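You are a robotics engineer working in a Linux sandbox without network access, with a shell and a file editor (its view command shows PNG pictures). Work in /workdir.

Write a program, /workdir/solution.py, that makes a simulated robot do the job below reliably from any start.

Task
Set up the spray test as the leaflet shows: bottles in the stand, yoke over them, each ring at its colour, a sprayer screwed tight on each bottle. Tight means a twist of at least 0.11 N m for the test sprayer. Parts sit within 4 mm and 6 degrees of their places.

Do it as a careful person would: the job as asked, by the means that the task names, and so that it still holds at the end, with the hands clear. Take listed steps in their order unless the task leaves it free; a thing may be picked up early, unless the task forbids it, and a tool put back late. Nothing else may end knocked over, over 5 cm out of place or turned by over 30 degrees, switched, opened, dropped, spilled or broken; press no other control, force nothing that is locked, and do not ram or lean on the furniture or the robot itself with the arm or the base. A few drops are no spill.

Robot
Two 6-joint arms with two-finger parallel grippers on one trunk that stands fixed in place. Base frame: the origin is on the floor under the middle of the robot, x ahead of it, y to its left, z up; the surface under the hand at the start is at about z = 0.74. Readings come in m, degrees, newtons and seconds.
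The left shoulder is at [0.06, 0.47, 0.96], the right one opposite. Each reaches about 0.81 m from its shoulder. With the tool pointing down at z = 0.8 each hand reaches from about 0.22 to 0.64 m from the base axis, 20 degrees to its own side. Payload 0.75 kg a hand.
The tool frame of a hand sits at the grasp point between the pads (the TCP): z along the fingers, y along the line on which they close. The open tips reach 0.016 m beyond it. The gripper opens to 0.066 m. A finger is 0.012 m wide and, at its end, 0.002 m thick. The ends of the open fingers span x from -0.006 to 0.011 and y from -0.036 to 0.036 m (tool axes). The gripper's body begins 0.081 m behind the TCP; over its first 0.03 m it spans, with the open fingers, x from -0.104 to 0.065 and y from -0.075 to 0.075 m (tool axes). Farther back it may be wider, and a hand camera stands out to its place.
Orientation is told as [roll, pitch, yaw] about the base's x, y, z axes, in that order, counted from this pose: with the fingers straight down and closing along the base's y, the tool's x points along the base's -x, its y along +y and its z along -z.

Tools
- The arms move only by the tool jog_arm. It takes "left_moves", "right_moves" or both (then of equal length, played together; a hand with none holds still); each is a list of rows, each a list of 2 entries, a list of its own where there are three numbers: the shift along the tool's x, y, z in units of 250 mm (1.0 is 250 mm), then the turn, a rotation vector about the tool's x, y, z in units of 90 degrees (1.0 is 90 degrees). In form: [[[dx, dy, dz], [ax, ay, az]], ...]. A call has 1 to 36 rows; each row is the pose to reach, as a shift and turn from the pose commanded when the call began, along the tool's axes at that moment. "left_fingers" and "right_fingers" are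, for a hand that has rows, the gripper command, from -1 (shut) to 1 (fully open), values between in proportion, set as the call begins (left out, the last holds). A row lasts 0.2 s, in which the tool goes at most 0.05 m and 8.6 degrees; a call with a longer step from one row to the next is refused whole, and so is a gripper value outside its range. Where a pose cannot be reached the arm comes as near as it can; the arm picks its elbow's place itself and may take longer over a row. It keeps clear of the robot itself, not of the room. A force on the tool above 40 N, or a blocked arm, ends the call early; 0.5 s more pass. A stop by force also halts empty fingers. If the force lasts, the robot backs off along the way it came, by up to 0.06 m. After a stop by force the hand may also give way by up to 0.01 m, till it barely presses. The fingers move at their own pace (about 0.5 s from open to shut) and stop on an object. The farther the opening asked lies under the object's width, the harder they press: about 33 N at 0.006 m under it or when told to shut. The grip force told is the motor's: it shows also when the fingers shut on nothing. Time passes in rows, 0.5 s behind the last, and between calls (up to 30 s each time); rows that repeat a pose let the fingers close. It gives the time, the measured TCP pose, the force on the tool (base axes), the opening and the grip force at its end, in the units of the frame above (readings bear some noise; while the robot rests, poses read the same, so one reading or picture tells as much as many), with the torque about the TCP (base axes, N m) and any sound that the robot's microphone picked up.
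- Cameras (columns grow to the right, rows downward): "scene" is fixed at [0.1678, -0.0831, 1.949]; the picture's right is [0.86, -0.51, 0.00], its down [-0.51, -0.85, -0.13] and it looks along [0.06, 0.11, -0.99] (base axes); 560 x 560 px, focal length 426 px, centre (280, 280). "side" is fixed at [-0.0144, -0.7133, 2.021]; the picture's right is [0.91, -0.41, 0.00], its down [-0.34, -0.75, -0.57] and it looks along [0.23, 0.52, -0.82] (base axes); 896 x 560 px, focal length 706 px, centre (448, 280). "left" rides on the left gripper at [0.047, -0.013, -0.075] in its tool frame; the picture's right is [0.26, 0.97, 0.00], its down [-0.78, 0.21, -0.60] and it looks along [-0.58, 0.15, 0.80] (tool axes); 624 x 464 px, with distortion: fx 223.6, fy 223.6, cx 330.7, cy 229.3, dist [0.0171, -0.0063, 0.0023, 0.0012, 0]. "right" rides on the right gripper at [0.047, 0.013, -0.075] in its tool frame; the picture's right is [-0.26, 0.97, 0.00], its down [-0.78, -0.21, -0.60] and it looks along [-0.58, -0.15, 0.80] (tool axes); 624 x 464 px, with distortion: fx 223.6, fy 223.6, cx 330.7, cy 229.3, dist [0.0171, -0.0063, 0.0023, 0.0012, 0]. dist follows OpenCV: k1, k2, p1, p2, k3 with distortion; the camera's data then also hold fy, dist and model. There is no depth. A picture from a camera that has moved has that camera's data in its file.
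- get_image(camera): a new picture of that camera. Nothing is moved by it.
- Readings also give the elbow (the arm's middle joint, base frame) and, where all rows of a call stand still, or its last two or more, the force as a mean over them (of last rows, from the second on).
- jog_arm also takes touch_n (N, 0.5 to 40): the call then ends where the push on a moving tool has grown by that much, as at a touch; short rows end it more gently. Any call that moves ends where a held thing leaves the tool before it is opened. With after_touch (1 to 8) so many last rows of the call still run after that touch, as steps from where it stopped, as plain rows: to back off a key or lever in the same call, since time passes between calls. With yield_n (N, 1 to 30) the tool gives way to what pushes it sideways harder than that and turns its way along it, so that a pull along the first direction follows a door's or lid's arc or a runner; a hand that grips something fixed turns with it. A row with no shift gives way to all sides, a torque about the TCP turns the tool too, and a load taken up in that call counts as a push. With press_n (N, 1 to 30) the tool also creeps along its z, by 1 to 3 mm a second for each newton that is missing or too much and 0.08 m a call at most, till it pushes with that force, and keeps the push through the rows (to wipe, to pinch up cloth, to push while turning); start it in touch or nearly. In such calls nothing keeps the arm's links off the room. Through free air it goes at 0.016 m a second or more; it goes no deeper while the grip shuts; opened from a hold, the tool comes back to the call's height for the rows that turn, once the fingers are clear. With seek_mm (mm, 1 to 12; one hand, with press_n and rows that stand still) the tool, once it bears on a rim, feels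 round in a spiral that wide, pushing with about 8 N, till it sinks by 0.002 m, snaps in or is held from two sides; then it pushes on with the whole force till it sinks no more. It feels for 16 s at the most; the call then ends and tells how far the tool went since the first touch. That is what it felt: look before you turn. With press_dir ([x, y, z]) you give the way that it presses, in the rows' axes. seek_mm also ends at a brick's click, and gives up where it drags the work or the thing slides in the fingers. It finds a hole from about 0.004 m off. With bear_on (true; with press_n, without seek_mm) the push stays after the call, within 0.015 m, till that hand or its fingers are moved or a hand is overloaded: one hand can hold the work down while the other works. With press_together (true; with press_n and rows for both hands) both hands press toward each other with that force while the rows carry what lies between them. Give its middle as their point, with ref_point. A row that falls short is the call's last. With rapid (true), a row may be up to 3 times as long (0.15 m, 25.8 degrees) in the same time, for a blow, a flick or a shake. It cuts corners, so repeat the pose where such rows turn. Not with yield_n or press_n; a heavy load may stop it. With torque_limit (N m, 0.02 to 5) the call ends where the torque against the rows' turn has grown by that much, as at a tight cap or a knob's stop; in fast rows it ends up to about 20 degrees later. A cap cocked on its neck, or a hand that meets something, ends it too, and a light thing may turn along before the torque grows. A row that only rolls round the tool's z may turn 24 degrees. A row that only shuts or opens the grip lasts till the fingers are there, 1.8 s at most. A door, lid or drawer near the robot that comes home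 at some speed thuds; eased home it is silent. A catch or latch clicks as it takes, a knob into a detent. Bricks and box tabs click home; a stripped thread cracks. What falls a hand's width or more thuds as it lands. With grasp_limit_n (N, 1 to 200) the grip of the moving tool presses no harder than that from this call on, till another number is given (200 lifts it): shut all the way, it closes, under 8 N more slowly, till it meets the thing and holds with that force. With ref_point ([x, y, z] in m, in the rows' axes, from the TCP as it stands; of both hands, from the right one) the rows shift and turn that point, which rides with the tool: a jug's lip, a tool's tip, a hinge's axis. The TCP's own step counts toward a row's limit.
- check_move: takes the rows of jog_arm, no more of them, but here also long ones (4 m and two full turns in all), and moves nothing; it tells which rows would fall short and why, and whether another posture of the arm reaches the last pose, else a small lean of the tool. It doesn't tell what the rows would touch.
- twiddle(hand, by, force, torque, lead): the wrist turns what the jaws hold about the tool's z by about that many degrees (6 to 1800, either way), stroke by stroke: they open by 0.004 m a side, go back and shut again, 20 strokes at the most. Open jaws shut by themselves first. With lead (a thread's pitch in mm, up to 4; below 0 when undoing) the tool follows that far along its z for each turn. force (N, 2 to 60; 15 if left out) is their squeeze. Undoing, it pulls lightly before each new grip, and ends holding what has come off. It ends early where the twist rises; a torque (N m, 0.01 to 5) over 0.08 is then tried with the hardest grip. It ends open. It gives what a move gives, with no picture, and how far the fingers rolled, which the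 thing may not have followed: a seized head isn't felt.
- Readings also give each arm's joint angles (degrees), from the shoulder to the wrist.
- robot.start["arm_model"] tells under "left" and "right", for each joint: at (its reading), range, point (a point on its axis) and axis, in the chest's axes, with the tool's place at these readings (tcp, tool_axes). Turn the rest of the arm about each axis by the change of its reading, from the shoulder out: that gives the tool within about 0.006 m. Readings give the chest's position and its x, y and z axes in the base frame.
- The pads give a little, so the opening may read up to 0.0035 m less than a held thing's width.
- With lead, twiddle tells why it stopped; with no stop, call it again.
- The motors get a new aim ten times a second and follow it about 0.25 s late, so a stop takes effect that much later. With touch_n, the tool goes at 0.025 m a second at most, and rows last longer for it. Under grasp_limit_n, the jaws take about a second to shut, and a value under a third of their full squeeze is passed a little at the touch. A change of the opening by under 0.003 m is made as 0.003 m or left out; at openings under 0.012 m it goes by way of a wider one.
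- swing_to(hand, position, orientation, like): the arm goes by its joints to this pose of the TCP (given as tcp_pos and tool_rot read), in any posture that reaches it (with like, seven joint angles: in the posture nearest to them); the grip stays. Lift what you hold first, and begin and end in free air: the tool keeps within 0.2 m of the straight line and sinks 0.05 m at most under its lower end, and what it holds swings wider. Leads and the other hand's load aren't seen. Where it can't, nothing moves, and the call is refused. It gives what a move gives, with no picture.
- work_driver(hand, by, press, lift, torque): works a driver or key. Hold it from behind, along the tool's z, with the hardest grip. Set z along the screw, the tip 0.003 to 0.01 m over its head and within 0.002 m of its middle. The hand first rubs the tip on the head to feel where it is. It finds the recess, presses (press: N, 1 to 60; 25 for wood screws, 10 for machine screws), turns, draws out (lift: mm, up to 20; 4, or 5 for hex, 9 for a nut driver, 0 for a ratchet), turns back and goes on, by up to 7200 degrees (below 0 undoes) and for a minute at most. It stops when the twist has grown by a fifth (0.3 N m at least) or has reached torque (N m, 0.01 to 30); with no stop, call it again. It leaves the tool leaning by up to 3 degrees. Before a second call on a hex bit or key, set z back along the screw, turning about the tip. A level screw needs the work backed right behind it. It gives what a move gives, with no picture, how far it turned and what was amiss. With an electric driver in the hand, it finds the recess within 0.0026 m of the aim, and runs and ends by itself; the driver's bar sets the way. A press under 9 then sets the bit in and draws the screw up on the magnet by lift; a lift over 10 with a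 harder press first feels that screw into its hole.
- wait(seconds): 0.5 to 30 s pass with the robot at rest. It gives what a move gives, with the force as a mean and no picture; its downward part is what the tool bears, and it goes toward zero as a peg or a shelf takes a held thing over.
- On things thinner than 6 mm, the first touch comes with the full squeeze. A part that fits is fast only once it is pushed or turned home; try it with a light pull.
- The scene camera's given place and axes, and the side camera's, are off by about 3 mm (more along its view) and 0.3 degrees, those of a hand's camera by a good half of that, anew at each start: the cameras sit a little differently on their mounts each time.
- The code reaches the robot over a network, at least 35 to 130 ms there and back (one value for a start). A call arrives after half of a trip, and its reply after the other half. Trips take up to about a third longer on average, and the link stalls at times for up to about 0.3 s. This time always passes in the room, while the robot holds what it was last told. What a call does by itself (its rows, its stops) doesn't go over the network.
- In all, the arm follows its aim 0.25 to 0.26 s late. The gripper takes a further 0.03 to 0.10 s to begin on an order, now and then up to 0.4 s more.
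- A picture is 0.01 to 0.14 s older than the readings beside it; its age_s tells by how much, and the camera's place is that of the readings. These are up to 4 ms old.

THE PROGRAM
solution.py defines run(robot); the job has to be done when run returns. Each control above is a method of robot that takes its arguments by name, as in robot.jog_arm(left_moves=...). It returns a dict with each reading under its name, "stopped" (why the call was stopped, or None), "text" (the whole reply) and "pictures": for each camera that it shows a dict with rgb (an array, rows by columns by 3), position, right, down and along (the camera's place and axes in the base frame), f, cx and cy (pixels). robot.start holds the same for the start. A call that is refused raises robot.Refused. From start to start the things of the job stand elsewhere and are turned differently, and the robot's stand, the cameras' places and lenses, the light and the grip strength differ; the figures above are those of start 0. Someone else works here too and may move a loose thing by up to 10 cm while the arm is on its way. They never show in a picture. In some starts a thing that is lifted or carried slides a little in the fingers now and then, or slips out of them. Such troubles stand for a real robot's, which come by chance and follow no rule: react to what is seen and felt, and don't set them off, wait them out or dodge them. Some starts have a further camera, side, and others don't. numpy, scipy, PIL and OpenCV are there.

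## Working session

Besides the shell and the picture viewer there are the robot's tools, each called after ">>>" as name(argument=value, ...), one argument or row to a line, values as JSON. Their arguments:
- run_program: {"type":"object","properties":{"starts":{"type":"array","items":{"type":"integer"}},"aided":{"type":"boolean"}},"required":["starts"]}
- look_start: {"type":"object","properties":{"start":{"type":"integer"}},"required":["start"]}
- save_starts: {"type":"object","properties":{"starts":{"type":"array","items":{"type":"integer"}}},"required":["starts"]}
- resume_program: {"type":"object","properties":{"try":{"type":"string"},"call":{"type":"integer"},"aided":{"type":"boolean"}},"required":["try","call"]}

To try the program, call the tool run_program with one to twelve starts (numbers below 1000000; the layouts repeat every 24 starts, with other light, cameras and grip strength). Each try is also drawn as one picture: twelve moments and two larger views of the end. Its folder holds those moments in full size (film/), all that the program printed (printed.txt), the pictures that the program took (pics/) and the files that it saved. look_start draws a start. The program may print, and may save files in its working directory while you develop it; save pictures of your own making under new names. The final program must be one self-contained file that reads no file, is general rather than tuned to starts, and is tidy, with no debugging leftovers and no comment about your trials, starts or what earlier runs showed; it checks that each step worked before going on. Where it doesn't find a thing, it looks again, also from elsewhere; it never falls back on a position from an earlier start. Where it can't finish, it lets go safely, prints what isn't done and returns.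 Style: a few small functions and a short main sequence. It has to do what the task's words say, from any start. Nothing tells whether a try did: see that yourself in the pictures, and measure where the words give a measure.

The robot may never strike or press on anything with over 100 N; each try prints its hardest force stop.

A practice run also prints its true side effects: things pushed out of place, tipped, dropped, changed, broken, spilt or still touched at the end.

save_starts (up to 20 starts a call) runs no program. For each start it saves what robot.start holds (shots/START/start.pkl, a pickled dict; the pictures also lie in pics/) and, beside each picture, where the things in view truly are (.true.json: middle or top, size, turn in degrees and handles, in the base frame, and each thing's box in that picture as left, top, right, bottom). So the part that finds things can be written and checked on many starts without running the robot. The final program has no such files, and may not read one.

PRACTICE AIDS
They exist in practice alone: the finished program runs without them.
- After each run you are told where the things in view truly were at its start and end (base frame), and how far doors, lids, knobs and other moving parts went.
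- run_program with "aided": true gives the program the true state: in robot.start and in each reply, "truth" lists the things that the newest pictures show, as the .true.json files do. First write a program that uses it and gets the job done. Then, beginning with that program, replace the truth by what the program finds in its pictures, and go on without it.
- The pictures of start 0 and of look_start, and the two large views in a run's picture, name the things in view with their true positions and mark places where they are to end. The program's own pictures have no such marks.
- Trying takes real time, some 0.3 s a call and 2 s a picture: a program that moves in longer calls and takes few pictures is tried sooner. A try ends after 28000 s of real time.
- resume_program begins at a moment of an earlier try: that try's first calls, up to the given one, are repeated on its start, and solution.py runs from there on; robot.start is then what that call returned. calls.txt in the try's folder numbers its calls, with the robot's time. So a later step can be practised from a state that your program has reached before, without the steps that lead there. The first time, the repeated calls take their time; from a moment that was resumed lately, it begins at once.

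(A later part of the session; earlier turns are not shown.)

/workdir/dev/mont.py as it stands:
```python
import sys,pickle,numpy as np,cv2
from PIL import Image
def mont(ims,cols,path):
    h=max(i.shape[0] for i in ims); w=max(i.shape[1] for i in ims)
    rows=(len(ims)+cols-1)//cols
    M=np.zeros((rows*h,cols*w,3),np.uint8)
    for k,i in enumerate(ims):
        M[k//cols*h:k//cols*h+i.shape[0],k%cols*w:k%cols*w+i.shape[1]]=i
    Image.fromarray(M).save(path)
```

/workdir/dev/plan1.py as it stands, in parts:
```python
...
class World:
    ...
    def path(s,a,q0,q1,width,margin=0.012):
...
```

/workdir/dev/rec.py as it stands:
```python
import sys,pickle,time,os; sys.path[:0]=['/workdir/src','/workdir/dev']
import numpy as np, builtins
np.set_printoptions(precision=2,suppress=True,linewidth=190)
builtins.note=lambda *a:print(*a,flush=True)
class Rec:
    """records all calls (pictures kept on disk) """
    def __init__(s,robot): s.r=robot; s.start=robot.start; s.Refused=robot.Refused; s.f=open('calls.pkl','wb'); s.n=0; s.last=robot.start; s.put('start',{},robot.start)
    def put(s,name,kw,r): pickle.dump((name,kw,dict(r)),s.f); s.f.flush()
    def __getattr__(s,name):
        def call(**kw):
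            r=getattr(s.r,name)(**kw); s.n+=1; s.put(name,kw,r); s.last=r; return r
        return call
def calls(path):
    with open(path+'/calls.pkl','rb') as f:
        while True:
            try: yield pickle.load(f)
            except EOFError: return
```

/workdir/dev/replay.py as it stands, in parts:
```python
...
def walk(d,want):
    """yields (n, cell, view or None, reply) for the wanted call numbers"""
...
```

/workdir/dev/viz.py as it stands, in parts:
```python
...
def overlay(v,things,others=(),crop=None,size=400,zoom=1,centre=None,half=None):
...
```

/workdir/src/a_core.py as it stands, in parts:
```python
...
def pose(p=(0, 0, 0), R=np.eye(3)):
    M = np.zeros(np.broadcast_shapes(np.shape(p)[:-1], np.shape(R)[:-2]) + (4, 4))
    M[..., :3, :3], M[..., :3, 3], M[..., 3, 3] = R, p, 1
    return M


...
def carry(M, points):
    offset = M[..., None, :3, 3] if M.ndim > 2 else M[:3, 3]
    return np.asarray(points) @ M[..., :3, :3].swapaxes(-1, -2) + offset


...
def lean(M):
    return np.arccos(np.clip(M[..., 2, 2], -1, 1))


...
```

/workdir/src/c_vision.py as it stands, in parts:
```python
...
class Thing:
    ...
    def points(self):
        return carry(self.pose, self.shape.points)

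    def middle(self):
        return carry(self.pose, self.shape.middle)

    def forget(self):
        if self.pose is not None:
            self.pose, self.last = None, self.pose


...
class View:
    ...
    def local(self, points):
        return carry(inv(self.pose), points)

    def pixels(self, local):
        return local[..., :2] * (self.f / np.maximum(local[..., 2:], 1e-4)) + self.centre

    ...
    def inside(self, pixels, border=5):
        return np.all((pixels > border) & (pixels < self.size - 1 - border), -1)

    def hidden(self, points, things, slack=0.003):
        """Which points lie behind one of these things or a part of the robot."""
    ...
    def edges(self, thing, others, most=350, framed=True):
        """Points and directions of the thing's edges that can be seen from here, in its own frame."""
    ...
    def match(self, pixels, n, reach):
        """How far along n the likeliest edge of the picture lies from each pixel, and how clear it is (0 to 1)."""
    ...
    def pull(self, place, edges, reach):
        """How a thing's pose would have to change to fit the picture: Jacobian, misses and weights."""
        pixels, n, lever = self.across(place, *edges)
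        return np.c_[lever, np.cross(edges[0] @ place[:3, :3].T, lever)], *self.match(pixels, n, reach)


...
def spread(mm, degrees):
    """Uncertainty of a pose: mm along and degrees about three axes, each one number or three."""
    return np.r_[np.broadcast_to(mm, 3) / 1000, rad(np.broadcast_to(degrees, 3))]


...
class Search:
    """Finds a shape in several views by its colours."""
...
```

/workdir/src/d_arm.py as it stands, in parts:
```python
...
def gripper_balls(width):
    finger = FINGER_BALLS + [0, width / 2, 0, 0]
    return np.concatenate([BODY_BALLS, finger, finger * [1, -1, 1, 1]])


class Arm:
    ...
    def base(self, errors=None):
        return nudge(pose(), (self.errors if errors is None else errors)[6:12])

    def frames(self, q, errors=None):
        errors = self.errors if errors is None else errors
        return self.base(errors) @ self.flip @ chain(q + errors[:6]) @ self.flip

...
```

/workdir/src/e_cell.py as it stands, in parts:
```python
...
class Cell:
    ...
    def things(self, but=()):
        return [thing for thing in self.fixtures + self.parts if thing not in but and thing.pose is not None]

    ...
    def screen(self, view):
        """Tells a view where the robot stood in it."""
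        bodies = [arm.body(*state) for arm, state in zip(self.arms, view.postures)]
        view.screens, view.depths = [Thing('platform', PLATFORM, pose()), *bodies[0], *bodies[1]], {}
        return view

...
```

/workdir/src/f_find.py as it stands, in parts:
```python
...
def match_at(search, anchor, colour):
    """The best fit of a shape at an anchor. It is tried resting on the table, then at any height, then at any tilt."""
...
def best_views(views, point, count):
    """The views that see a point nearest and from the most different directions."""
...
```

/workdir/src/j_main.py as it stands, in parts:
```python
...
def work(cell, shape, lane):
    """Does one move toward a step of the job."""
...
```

```bash
cd /workdir
cat > dev/shown.py <<'EOF'
"""montage of shown pictures of a run between two call numbers: shown.py dir from to [cols] [scale]"""
import sys,glob,re; sys.path[:0]=['/workdir/dev']
from mont import *
d=sys.argv[1]; a,b=int(sys.argv[2]),int(sys.argv[3]); cols=int(sys.argv[4]) if len(sys.argv)>4 else 3; k=float(sys.argv[5]) if len(sys.argv)>5 else .7
L=[int(l[1:5]) for l in open(d+'/log.txt') if re.match(r'\[.{9}\] (locate|inspect|cranked)',l)]
fs=sorted(glob.glob(d+'/shown/*.jpg'))
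ims=[cv2.resize(np.array(Image.open(f)),None,fx=k,fy=k,interpolation=cv2.INTER_AREA) for n,f in zip(L,fs) if a<=n<=b]
mont(ims,cols,'/workdir/tmp/m.png'); print(len(ims))
EOF
python dev/shown.py runs/026_start7 284 316 4 .65; awk '{n=substr($0,2,4)+0} n>=283 && n<=316' runs/026_start7/log.txt | grep -v drift | cut -c1-140 | head -36
```

```text
9
[ 284  592] inspect sprayer share 0.82 width 26.4 slid [-0.4   0.21  1.51] [-0.17  2.76  1.8 ]
[ 284  592] offset [ 0.39  0.46 -0.46] to mend [ 0.56 -3.96  0.88] [-3.25 -0.63  0.81]
[ 286  596]    feel miss [ 1.09 -0.7  -0.51] [ 0.03  0.27 -0.49] force [-1.9 -2.  -1.1]
[ 287  598]    feel miss [ 0.15 -0.55  1.03] [-0.07  0.06 -0.02] force [-0.7 -1.1 -0.1]
[ 288  600]    feel miss [ 0.08 -0.21  0.82] [-0.06  0.1   0.03] force [-2.2 -2.1 -0.1]
[ 289  602]    feel miss [ 0.84 -0.39 -0.42] [-0.03  0.24 -0.34] force [ 1.5  0.3 -1.3]
[ 290  604]    feel miss [-0.76  0.29  0.53] [0.04 0.01 0.1 ] force [ 0.7  0.4 -0.6]
[ 291  604] inspect sprayer share 0.82 width 26.4 slid [ 1.5   0.58 -1.97] [ 2.42 -3.73  0.24]
[ 291  604] offset [ 0.36  0.02 -0.02] to mend [ 2.26  3.09 -2.75] [ 3.31 -2.32 -1.89]
[ 293  608]    feel miss [1.01 0.37 8.55] [ 0.52 -0.3  -0.18] force [-2.6 -2.8  3.1]
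[ 294  608] inspect sprayer share 0.86 width 26.4 slid [ 0.65  0.45 -0.16] [ 0.03 -0.44  0.06]
[ 294  608] lowered [ 1.51  0.5  11.22] [ 0.11 -0.11 -0.21]
[ 298  616] inspect sprayer share 0.83 width 26.4 slid [ 0.49  0.39 -0.06] [-0.19  0.03  0.02]
[ 298  616] offset [ 0.71  0.41 -0.63] to mend [ 0.28  0.05 -2.92] [-0.17  0.16  0.06]
[ 300  620]    feel miss [ 0.37 -0.08  0.44] [-0.05 -0.12 -0.03] force [-2.6 -1.7 -0.8]
[ 301  622]    feel miss [ 1.37  0.53 11.6 ] [ 1.07 -0.66 -0.4 ] force [1.4 0.9 4. ]
[ 302  622] inspect sprayer share 0.86 width 26.4 slid [ 0.57  0.39 -0.31] [-0.34 -0.89 -0.72]
[ 302  622] lowered [ 2.61  0.41 87.26] [ 0.01 -1.19 -0.44]
[ 306  628] inspect sprayer share 0.86 width 26.4 slid [0.15 0.05 0.28] [-0.16  0.1   0.06]
[ 306  628] offset [-0.01  0.29 -0.4 ] to mend [ 0.38 -0.71 -1.13] [-0.28  0.19 -0.16]
[ 308  631]    feel miss [ 1.57  1.26 10.6 ] [ 1.02 -0.68 -0.15] force [1.6 2.6 3.3]
[ 309  631] inspect sprayer share 0.80 width 26.4 slid [ 0.67  0.28 -0.11] [ 0.06 -0.34 -0.36]
[ 309  631] lowered [  2.55   1.85 105.21] [ 0.61 -0.88  0.04]
[ 313  637] inspect sprayer share 0.83 width 26.4 slid [ 0.37  0.28 -0.11] [ 0.01 -0.06  0.34]
[ 313  637] offset [ 0.13 -0.02 -0.52] to mend [ 0.34 -0.5   0.31] [ 0.01 -0.24 -0.11]
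[ 315  641]    feel miss [ 1.71  0.48 10.88] [ 0.82 -0.39 -0.44] force [0.9 1.4 1.8]
[ 316  641] inspect sprayer share 0.85 width 26.4 slid [ 0.67  0.31 -0.06] [-0.07 -0.45 -0.3 ]
[ 316  641] lowered [  2.45   0.87 105.5 ] [ 0.3  -0.56 -0.4 ]
```

View /workdir/tmp/m.png

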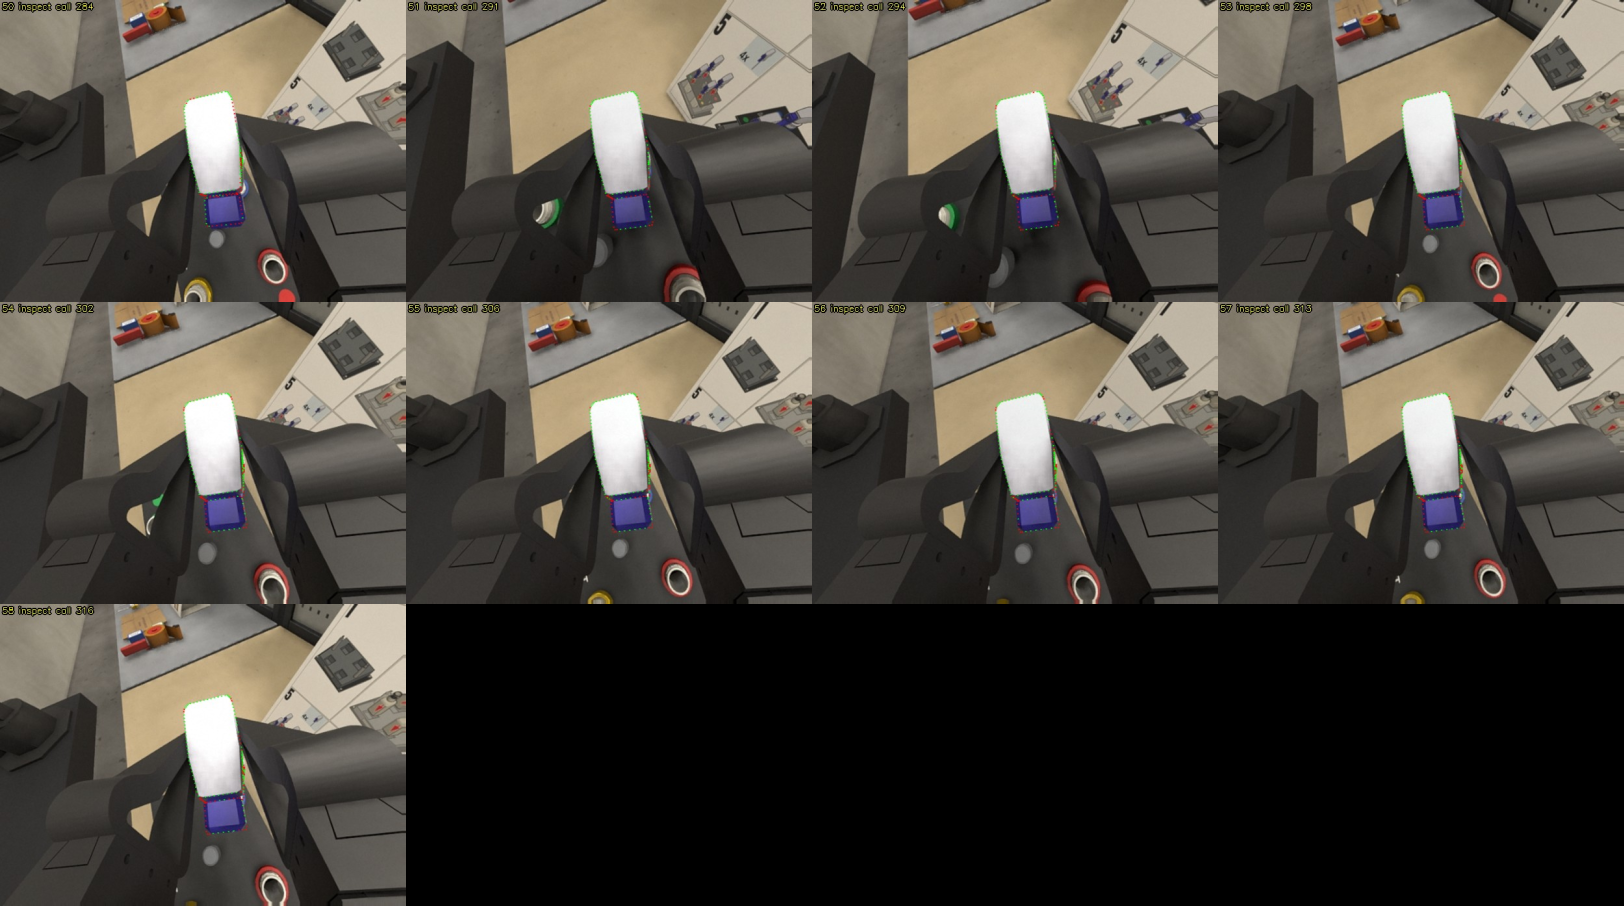

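```bash
cd /workdir; for s in 3 7 8 11; do echo "--- $s"; awk '/=== move sprayer/{exit} {print}' runs/026_start$s/log.txt | grep -E "===|SETBACK|setback|lowered|!!" | awk '/===/{printf "\n%s %s %s %s |",$2,$5,$6,$7; next} /lowered/{sub(/.*lowered /,""); sub(/\] \[.*/,"]"); printf " %s",$0; next} {printf " %s",$0}' | awk -F'|' 'length($2)>26' ; done; grep -B6 -A8 SETBACK runs/026_start3/log.txt | cut -c1-150;  grep -B3 -A5 SETBACK runs/026_start11/log.txt | cut -c1-150; awk '{n=substr($0,2,4)+0} n>=480 && n<=488' runs/026_start3/log.txt | cut -c1-100
```

```text
--- 3
117 move bottle yellow | [ 126  294]    !! call 126 stopped in row 5 (left hand): the held thing left the tool; the commanded pose is now the measured one [ 126  294]    !! call 126 stopped stopped in row 5 (left hand): the held thing left the tool; the commanded pose is now the measured one [ 126  294] SETBACK the left arm was stopped: stopped in row 5 (left hand): the held thing left the tool; the commanded pose is now the measured one
--- 7
173 move blue ring | [ 2.57  3.   21.79] [ 2.58  1.64 16.79]
--- 8
157 move yoke None | [ 0.7  -0.89 11.22] [-0.4   0.6   0.36]
207 move red ring | [ 213  450] SETBACK the right arm was stopped: out of reach
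214 move red ring | [ 220  461] SETBACK the right arm was stopped: out of reach
--- 11
175 move blue ring | [-1.42  0.23  2.57] [ 197  409] SETBACK the blue ring is not where it was
[ 121  287]    feel miss [ 0.02 -0.8   0.25] [-0.08 -0.06 -0.03] force [-0.7  0.1  0.4]
[ 122  289]    feel miss [-0.26 -0.26  0.2 ] [0.02 0.09 0.05] force [ 0.2 -0.1 -0.4]
[ 123  290] shut 23.5
[ 125  292] inspect bottle share 0.80 width 23.5 slid [-0.07 -0.16 -0.24] [-0.24  0.08 -0.85]
[ 126  294]    !! call 126 stopped in row 5 (left hand): the held thing left the tool; the commanded pose is now the measured one
[ 126  294]    !! call 126 stopped stopped in row 5 (left hand): the held thing left the tool; the commanded pose is now the measured one
[ 126  294] SETBACK the left arm was stopped: stopped in row 5 (left hand): the held thing left the tool; the commanded pose is now the measured one
[ 138  315] recall bottle share 0.12 count 759
[ 138  315] bottle anchor 0.71 [0.36 0.15 0.77] share 0.36 agreement -0.13 views 5.0
[ 138  315] bottle anchor 0.71 [0.34 0.19 0.78] share 0.77 agreement -0.02 views 5.0
[ 138  315] bottle anchor 0.6 [0.35 0.42 0.82] share 0.74 agreement -0.11 views 1.5
[ 138  315] bottle anchor 0.56 [ 0.48 -0.32  0.76] share 0.78 agreement -0.59 views 0.6
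[ 138  315] bottle anchor 0.5 [ 0.62 -0.15  0.86] share 0.42 agreement 0.10 views 0.9
[ 138  315] bottle anchor 0.5 [ 0.51 -0.31  0.76] share 0.49 agreement -0.43 views 1.0
[ 138  315] bottle anchor 0.5 [ 0.59 -0.16  0.75] share 0.43 agreement 0.17 views 0.7
[ 194  405] inspect blue ring share 0.92 width 35.4 slid [ 0.48 -0.52 -0.1 ] [ 0.73 -0.11 -1.26]
[ 194  405] lowered [-1.42  0.23  2.57] [-0.31  0.78  1.33]
[ 197  409] locate blue ring share 0.37 count 141 [-1.56 -3.48 -7.11] [-1.37  4.2  -0.19]
[ 197  409] SETBACK the blue ring is not where it was
[ 207  431] recall blue ring share 0.41 count 764
[ 207  431] blue ring anchor 0.69 [ 0.25 -0.09  0.75] share 0.66 agreement 0.45 views 5.0
[ 207  431] === move blue ring blue left grip 0 cost 1.5 tilt 10/10 [ 0.26 -0.07  0.75] [0.44 0.18 0.84]
[ 211  443] locate blue ring share 0.73 count 153 [ 1.12 -0.58 -1.61] [-0.13  0.   -0.01]
[ 213  447]    feel miss [-0.03 -0.15 -0.77] [ 0.01 -0.12  0.1 ] force [ 1.6 -3.8 -0.6]
[ 480 1032]    crank 95 lag 4.9 push 3.7 z 3.8 [ 0.7 -3.7  1. ]
[ 481 1034]    crank 96 lag 5.0 push 5.8 z 4.1 [ 1.9 -6.   1.6]
[ 482 1035]    crank 97 lag 7.3 push 6.2 z 4.2 [ 2.5 -6.7  4.1]
[ 483 1037]    crank 98 lag 7.6 push 5.9 z 4.7 [ 1.6 -6.5  5. ]
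[ 484 1038]    crank 99 lag 7.1 push 4.7 z 4.7 [ 1.5 -5.5  1.5]
[ 485 1040]    crank 100 lag 8.4 push 4.4 z 5.0 [ 0.2 -4.9  1.6]
[ 486 1042]    crank 101 lag 11.3 push 7.2 z 5.1 [ 2.3 -9.5  2.5]
[ 487 1043]    crank 102 lag 13.8 push 7.6 z 5.3 [-0.2 -9.1  0.3]
[ 488 1045]    crank 103 lag 16.9 push 9.2 z 5.4 [  0.3 -12.1   0.1]
```

```bash
cd /workdir; awk '{n=substr($0,2,4)+0} n>=139 && n<=215' runs/026_start3/log.txt | grep -E "===|recall|anchor|lowered" | cut -c1-130 | awk '/anchor/{a++; if(a>14&&a<200&&!/share 0.[789]. agreement 0.[2-9]/)next} {print}'; grep -E "=== move blue" runs/026_start11/log.txt; python - <<'EOF'
import sys; sys.path[:0]=['/workdir/src','/workdir/dev']
from rec import calls
import numpy as np
for n,(name,kw,rep) in enumerate(calls('runs/026_start8')):
    if n in(213,220): print(n,name,len(kw.get('right_moves',[])),[l for l in rep['text'].split('\n') if 'reach' in l],rep['right_joint angles'],rep['right_tcp_pos'])
    if n>221: break
for n,(name,kw,rep) in enumerate(calls('runs/026_start11')):
    if name=='get_image' and 176<=n<=207: print(n,kw['camera'],[np.round(t['centre'],3).tolist() for t in rep['truth'] if 'blue' in t['name']],end='; ')
    if n>207: break
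EOF
```

```text
[ 168  388] recall bottle share 0.11 count 725
[ 168  388] bottle anchor 0.81 [0.35 0.23 0.78] share 0.79 agreement 0.07 views 7.0
[ 168  388] bottle anchor 0.74 [0.34 0.19 0.78] share 0.77 agreement -0.04 views 6.6
[ 168  388] bottle anchor 0.71 [ 0.48 -0.33  0.75] share 0.42 agreement -0.44 views 2.7
[ 168  388] bottle anchor 0.7 [0.82 0.15 0.92] share 0.40 agreement 0.19 views 1.9
[ 168  388] bottle anchor 0.64 [ 0.48 -0.36  0.75] share 0.33 agreement -0.48 views 3.3
[ 168  388] bottle anchor 0.64 [0.39 0.21 0.78] share 0.79 agreement 0.07 views 7.0
[ 168  388] bottle anchor 0.62 [0.36 0.16 0.78] share 0.80 agreement 0.06 views 6.6
[ 168  388] bottle anchor 0.61 [0.75 0.28 0.92] share 0.38 agreement 0.14 views 1.8
[ 168  388] bottle anchor 0.6 [ 0.59 -0.16  0.75] share 0.54 agreement -0.10 views 2.2
[ 168  388] bottle anchor 0.6 [0.77 0.16 0.92] share 0.35 agreement 0.15 views 2.7
[ 197  455] recall bottle share 0.12 count 776
[ 197  455] bottle anchor 0.79 [0.34 0.23 0.78] share 0.77 agreement -0.04 views 6.6
[ 197  455] bottle anchor 0.73 [ 0.48 -0.31  0.75] share 0.31 agreement -0.48 views 2.4
[ 197  455] bottle anchor 0.7 [ 0.8  -0.17  0.88] share 0.39 agreement 0.31 views 4.7
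[ 197  455] bottle anchor 0.68 [0.37 0.24 0.78] share 0.72 agreement -0.03 views 7.0
[ 175  359] === move blue ring blue right grip 0 cost 4.6 tilt 0/0 [ 0.28 -0.26  0.75] [0.23 0.03 0.74]
[ 207  431] === move blue ring blue left grip 0 cost 1.5 tilt 10/10 [ 0.26 -0.07  0.75] [0.44 0.18 0.84]
213 jog_arm 7 ["right hand out of reach, approached as far as the arm can: row 4 (row 4: the arm would meet the robot's body; short by 0.004 m and 0.0 degrees)"] [69.6, 34.3, 0.0, 102.0, -16.5, 43.2, -89.7] [0.2462, -0.0795, 0.761]
220 jog_arm 7 ["right hand out of reach, approached as far as the arm can: row 5 (row 5: the arm would meet the robot's body; short by 0.003 m and 0.0 degrees)"] [69.2, 34.4, 0.0, 102.3, -15.7, 42.4, -90.5] [0.2472, -0.0801, 0.7593]
179 right [[0.282, -0.258, 0.745]]; 185 right [[0.283, -0.258, 0.768]]; 190 right [[0.264, -0.073, 0.773]]; 194 right [[0.264, -0.073, 0.749]]; 197 right [[0.262, -0.071, 0.745]]; 200 right [[0.262, -0.071, 0.745]]; 202 right [[0.262, -0.071, 0.745]]; 204 right [[0.262, -0.071, 0.745]]; 206 scene [[0.262, -0.071, 0.745]]; 207 side [[0.262, -0.071, 0.745]]; 
```

```bash
cd /workdir; grep -h shut runs/026_start8/log.txt | tr '\n' ' ' | cut -c1-400; cat > tmp/c1.py <<'EOF'
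import sys; sys.path[:0]=['/workdir/src','/workdir/dev']
from replay import *
for n,cell,v,rep in walk('runs/026_start8',[213,220]):
    a=cell.arms[1]; F=a.frames(a.q); B=gripper_balls(a.width); c=carry(inv(a.base())@F[6],B[:,:3]); d=np.hypot((c[:,0]-.177).clip(0),(c[:,2]-.83).clip(0))-B[:,3]
    print(n,d.min(),B[d.argmin()],c[d.argmin()], 'wrist',F[4,:3,3])
V=[]
for n,cell,v,rep in walk('runs/026_start3',range(127,169)):
    if v: V.append(v)
cell.views=V
b=[p for p in cell.parts if p.shape is BOTTLE]; p=min(b,key=lambda p:norm(p.middle()-[.32,.14,.8])); p.forget()
vs=best_views(V,np.array([.35,.21,.77]),7); S=Search(BOTTLE,vs,cell.things()); t=match_at(S,np.array([.35,.23,.78]),0); print(t.share,t.middle(),deg(lean(t.pose)))
for v in vs:
    P=t.points(); P=P[~v.hidden(P,[t]+cell.things())]; px=v.pixels(v.local(P)); px=px[v.inside(px)]
    T=v.tint[tuple((px/2).astype(int).T[::-1])]-v.table; print(getattr(v.camera,'side',v.camera),len(T),np.percentile(T,[15,50,85],axis=0).T.ravel())
mont([overlay(v,[t],cell.things(),crop=1,zoom=1) for v in vs[:3]],3,'tmp/m.png')
EOF
python tmp/c1.py
```

```text
[  82  212] shut 23.5 [ 105  257] shut 23.5 [ 125  292] shut 23.5 [ 144  325] shut 23.5 [ 165  360] shut 19.2 [ 194  415] shut 35.9 [ 227  472] shut 35.6 [ 248  511] shut 35.9 [ 270  553] shut 35.4 [ 291  593] shut 3.0 [ 311  632] shut 30.5 [ 334  681] shut 17.0 [ 354  718] shut 17.0 [ 374  754] shut 16.7 [ 394  793] shut 17.0 [ 425  849] shut 16.7 [ 444  879] shut 17.0 
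213 0.012309654366815768 [-0.1   0.01 -0.12  0.02] [ 0.13 -0.06  0.86] wrist [ 0.21 -0.08  0.96]
220 0.011781457951421957 [-0.1   0.01 -0.12  0.02] [ 0.13 -0.07  0.86] wrist [ 0.22 -0.08  0.96]
0.7720588235294118 [0.37 0.18 0.76] 89.90781523576013
left 602 [-0.16 -0.11 -0.04 -0.22 -0.14 -0.07 -0.13  0.22  0.3 ]
left 627 [-0.16 -0.05 -0.01 -0.21 -0.1  -0.01 -0.48 -0.03  0.3 ]
left 602 [-0.16 -0.07 -0.   -0.22 -0.13 -0.01 -0.4   0.08  0.3 ]
left 555 [-0.09 -0.07 -0.02 -0.16 -0.13 -0.04 -0.51  0.08  0.24]
left 558 [-0.16 -0.08 -0.02 -0.21 -0.13 -0.05 -0.46  0.08  0.3 ]
left 390 [-0.16 -0.07 -0.01 -0.21 -0.13 -0.01 -0.42 -0.16  0.3 ]
left 548 [-0.16 -0.07 -0.03 -0.21 -0.13 -0.04 -0.38  0.02  0.3 ]
```

View /workdir/tmp/m.png

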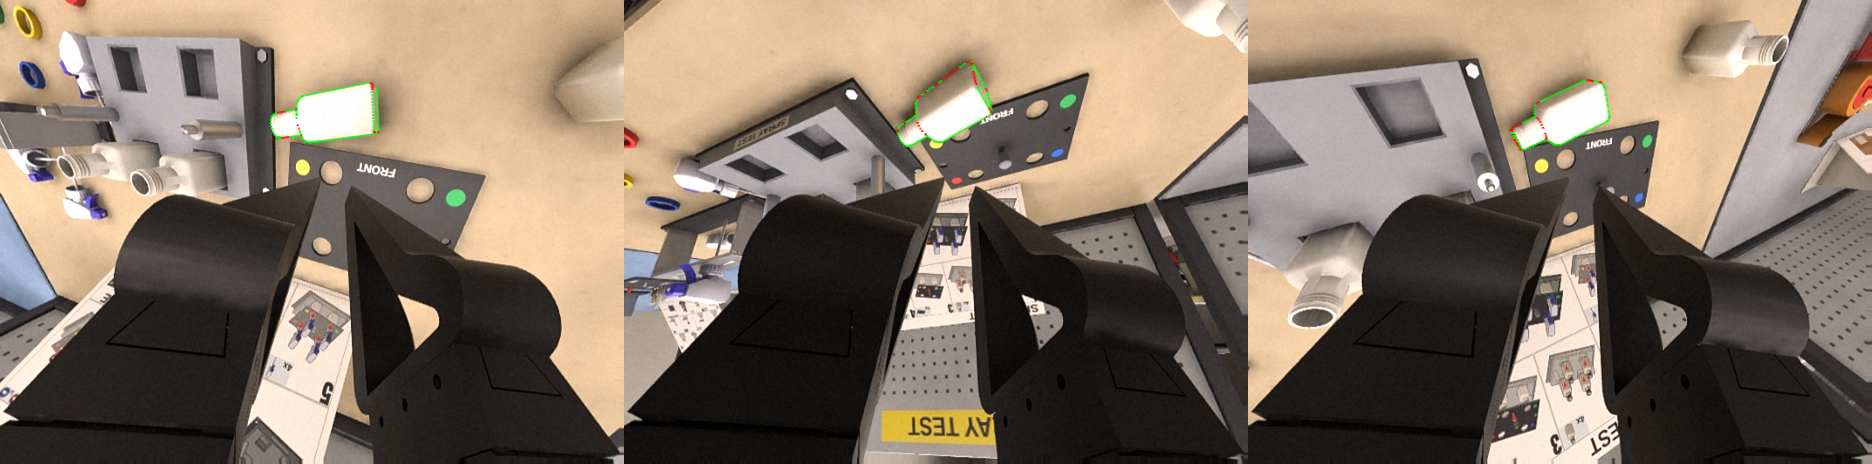

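```bash
cd /workdir; cat > tmp/c2.py <<'EOF'
import sys; sys.path[:0]=['/workdir/src','/workdir/dev']
from replay import *
for n,cell,v,rep in walk('runs/026_start7',[284]): pass
arm=cell.arms[1]
def sig(G,w):
    tool=arm.tool(); arm.width=w; v.postures=[(a.q,a.width) for a in cell.arms]; cell.screen(v)
    t=Thing('',SPRAYER,tool@inv(G)); e=v.edges(t,[]); J,_,_=v.pull(t.pose,e,1)
    R=np.kron(np.eye(2),t.pose[:3,:3]); I=(J@R).T@(J@R)/25+np.diag(1/spread(6,8)**2); C=inv(I)
    tip=np.c_[np.eye(3),-np.cross(np.eye(3),[0,0,-.095]).T]
    low=(e[0][:,2]<.012).sum()
    return np.sqrt(C[0,0]+C[1,1])*1e3,np.sqrt(np.trace((tip@C@tip.T)[:2,:2]))*1e3,low
for k,g in enumerate(GRIPS[SPRAYER][:3]):
    out=[]
    for G in g.grasps[::1 if k!=1 else 6]:
        c=carry(G,[.047,0,-.075])*1000; out.append('(%.0f,%.0f,%.0f)%.1f/%.1f/%d'%(*c,*sig(G,g.width)))
    print(k,' '.join(out))
EOF
python tmp/c2.py
```

```text
0 (84,0,51)0.5/0.8/60 (81,0,74)0.5/0.6/71 (71,0,95)0.7/0.7/37 (56,0,113)0.9/0.8/21 (37,0,126)1.5/1.3/5 (16,0,134)2.7/2.5/1 (-7,0,136)3.5/2.7/0 (-30,0,133)1.9/2.0/0 (-51,0,123)1.0/1.0/27 (-69,0,108)0.7/1.0/88 (-82,0,89)0.7/1.1/104 (-90,0,68)0.7/1.7/79 (-92,0,45)0.7/1.6/58 (-89,0,22)0.7/1.6/48 (-79,0,1)0.6/1.2/68 (-64,0,-17)0.4/1.0/84 (-45,0,-30)0.3/0.9/101 (-92,0,51)0.8/1.7/89 (-89,0,74)0.7/1.4/111 (-79,0,95)0.7/1.0/101 (-64,0,113)0.8/1.2/77 (-45,0,126)1.7/1.6/1 (-24,0,134)3.3/2.7/0 (-1,-0,136)3.3/2.7/0 (22,-0,133)1.7/1.7/2 (43,-0,123)1.1/1.0/10 (61,-0,108)0.7/0.7/27 (74,-0,89)0.5/0.6/45 (82,-0,68)0.6/0.7/34 (84,-0,45)0.5/1.0/32 (81,-0,22)0.5/0.9/43 (71,-0,1)0.3/0.6/99 (56,-0,-17)0.3/0.7/97 (37,-0,-30)0.2/0.8/117
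1 (-94,0,-11)0.9/1.4/118 (83,0,52)0.5/0.7/93 (60,16,78)0.4/0.5/110 (-72,-41,-42)0.8/1.2/136 (-59,-59,-42)0.8/1.2/137 (-24,-91,-11)1.1/1.4/119 (-0,-83,-42)1.1/1.4/115 (-21,80,52)0.5/1.0/114 (-44,44,78)0.4/0.5/112 (-64,37,66)0.5/1.0/113 (71,-19,-56)0.6/1.0/151 (90,-0,-27)0.6/1.0/148 (-90,0,37)0.6/1.2/116 (-71,-19,66)0.4/0.8/121 (64,37,-56)0.6/1.2/133 (-52,-52,66)0.4/0.7/130 (-45,-78,37)0.6/0.9/118 (0,90,-27)1.1/1.4/117 (-24,91,-11)1.1/1.3/118 (-42,72,-42)0.8/1.2/138 (-81,47,-11)0.9/1.1/120 (78,-45,37)0.4/0.8/121 (71,-19,66)0.5/0.5/66
2 (62,91,44)2.8/3.7/0 (85,82,44)2.7/4.0/1 (105,67,44)2.6/3.9/3 (120,48,44)2.5/3.8/4 (129,25,44)2.2/3.8/9 (133,0,44)1.9/3.3/66 (129,-24,44)1.4/2.1/113 (120,-47,44)1.1/1.5/120 (105,-67,44)0.9/1.2/120 (86,-82,44)0.8/1.1/104 (63,-91,44)0.7/1.0/108 (38,-95,44)0.6/0.9/114 (14,-91,44)0.5/1.0/120 (85,-82,44)2.2/3.1/6 (105,-67,44)2.3/2.9/7 (120,-48,44)2.0/2.4/22 (129,-25,44)1.4/2.6/57 (133,-0,44)1.5/2.8/99 (129,24,44)1.3/2.4/118 (120,47,44)1.1/1.8/121 (105,67,44)0.9/1.5/121 (86,82,44)0.8/1.4/121 (63,91,44)0.8/1.3/110 (38,95,44)0.7/1.3/95 (14,91,44)0.7/1.2/94 (-9,82,44)0.7/1.2/77
```

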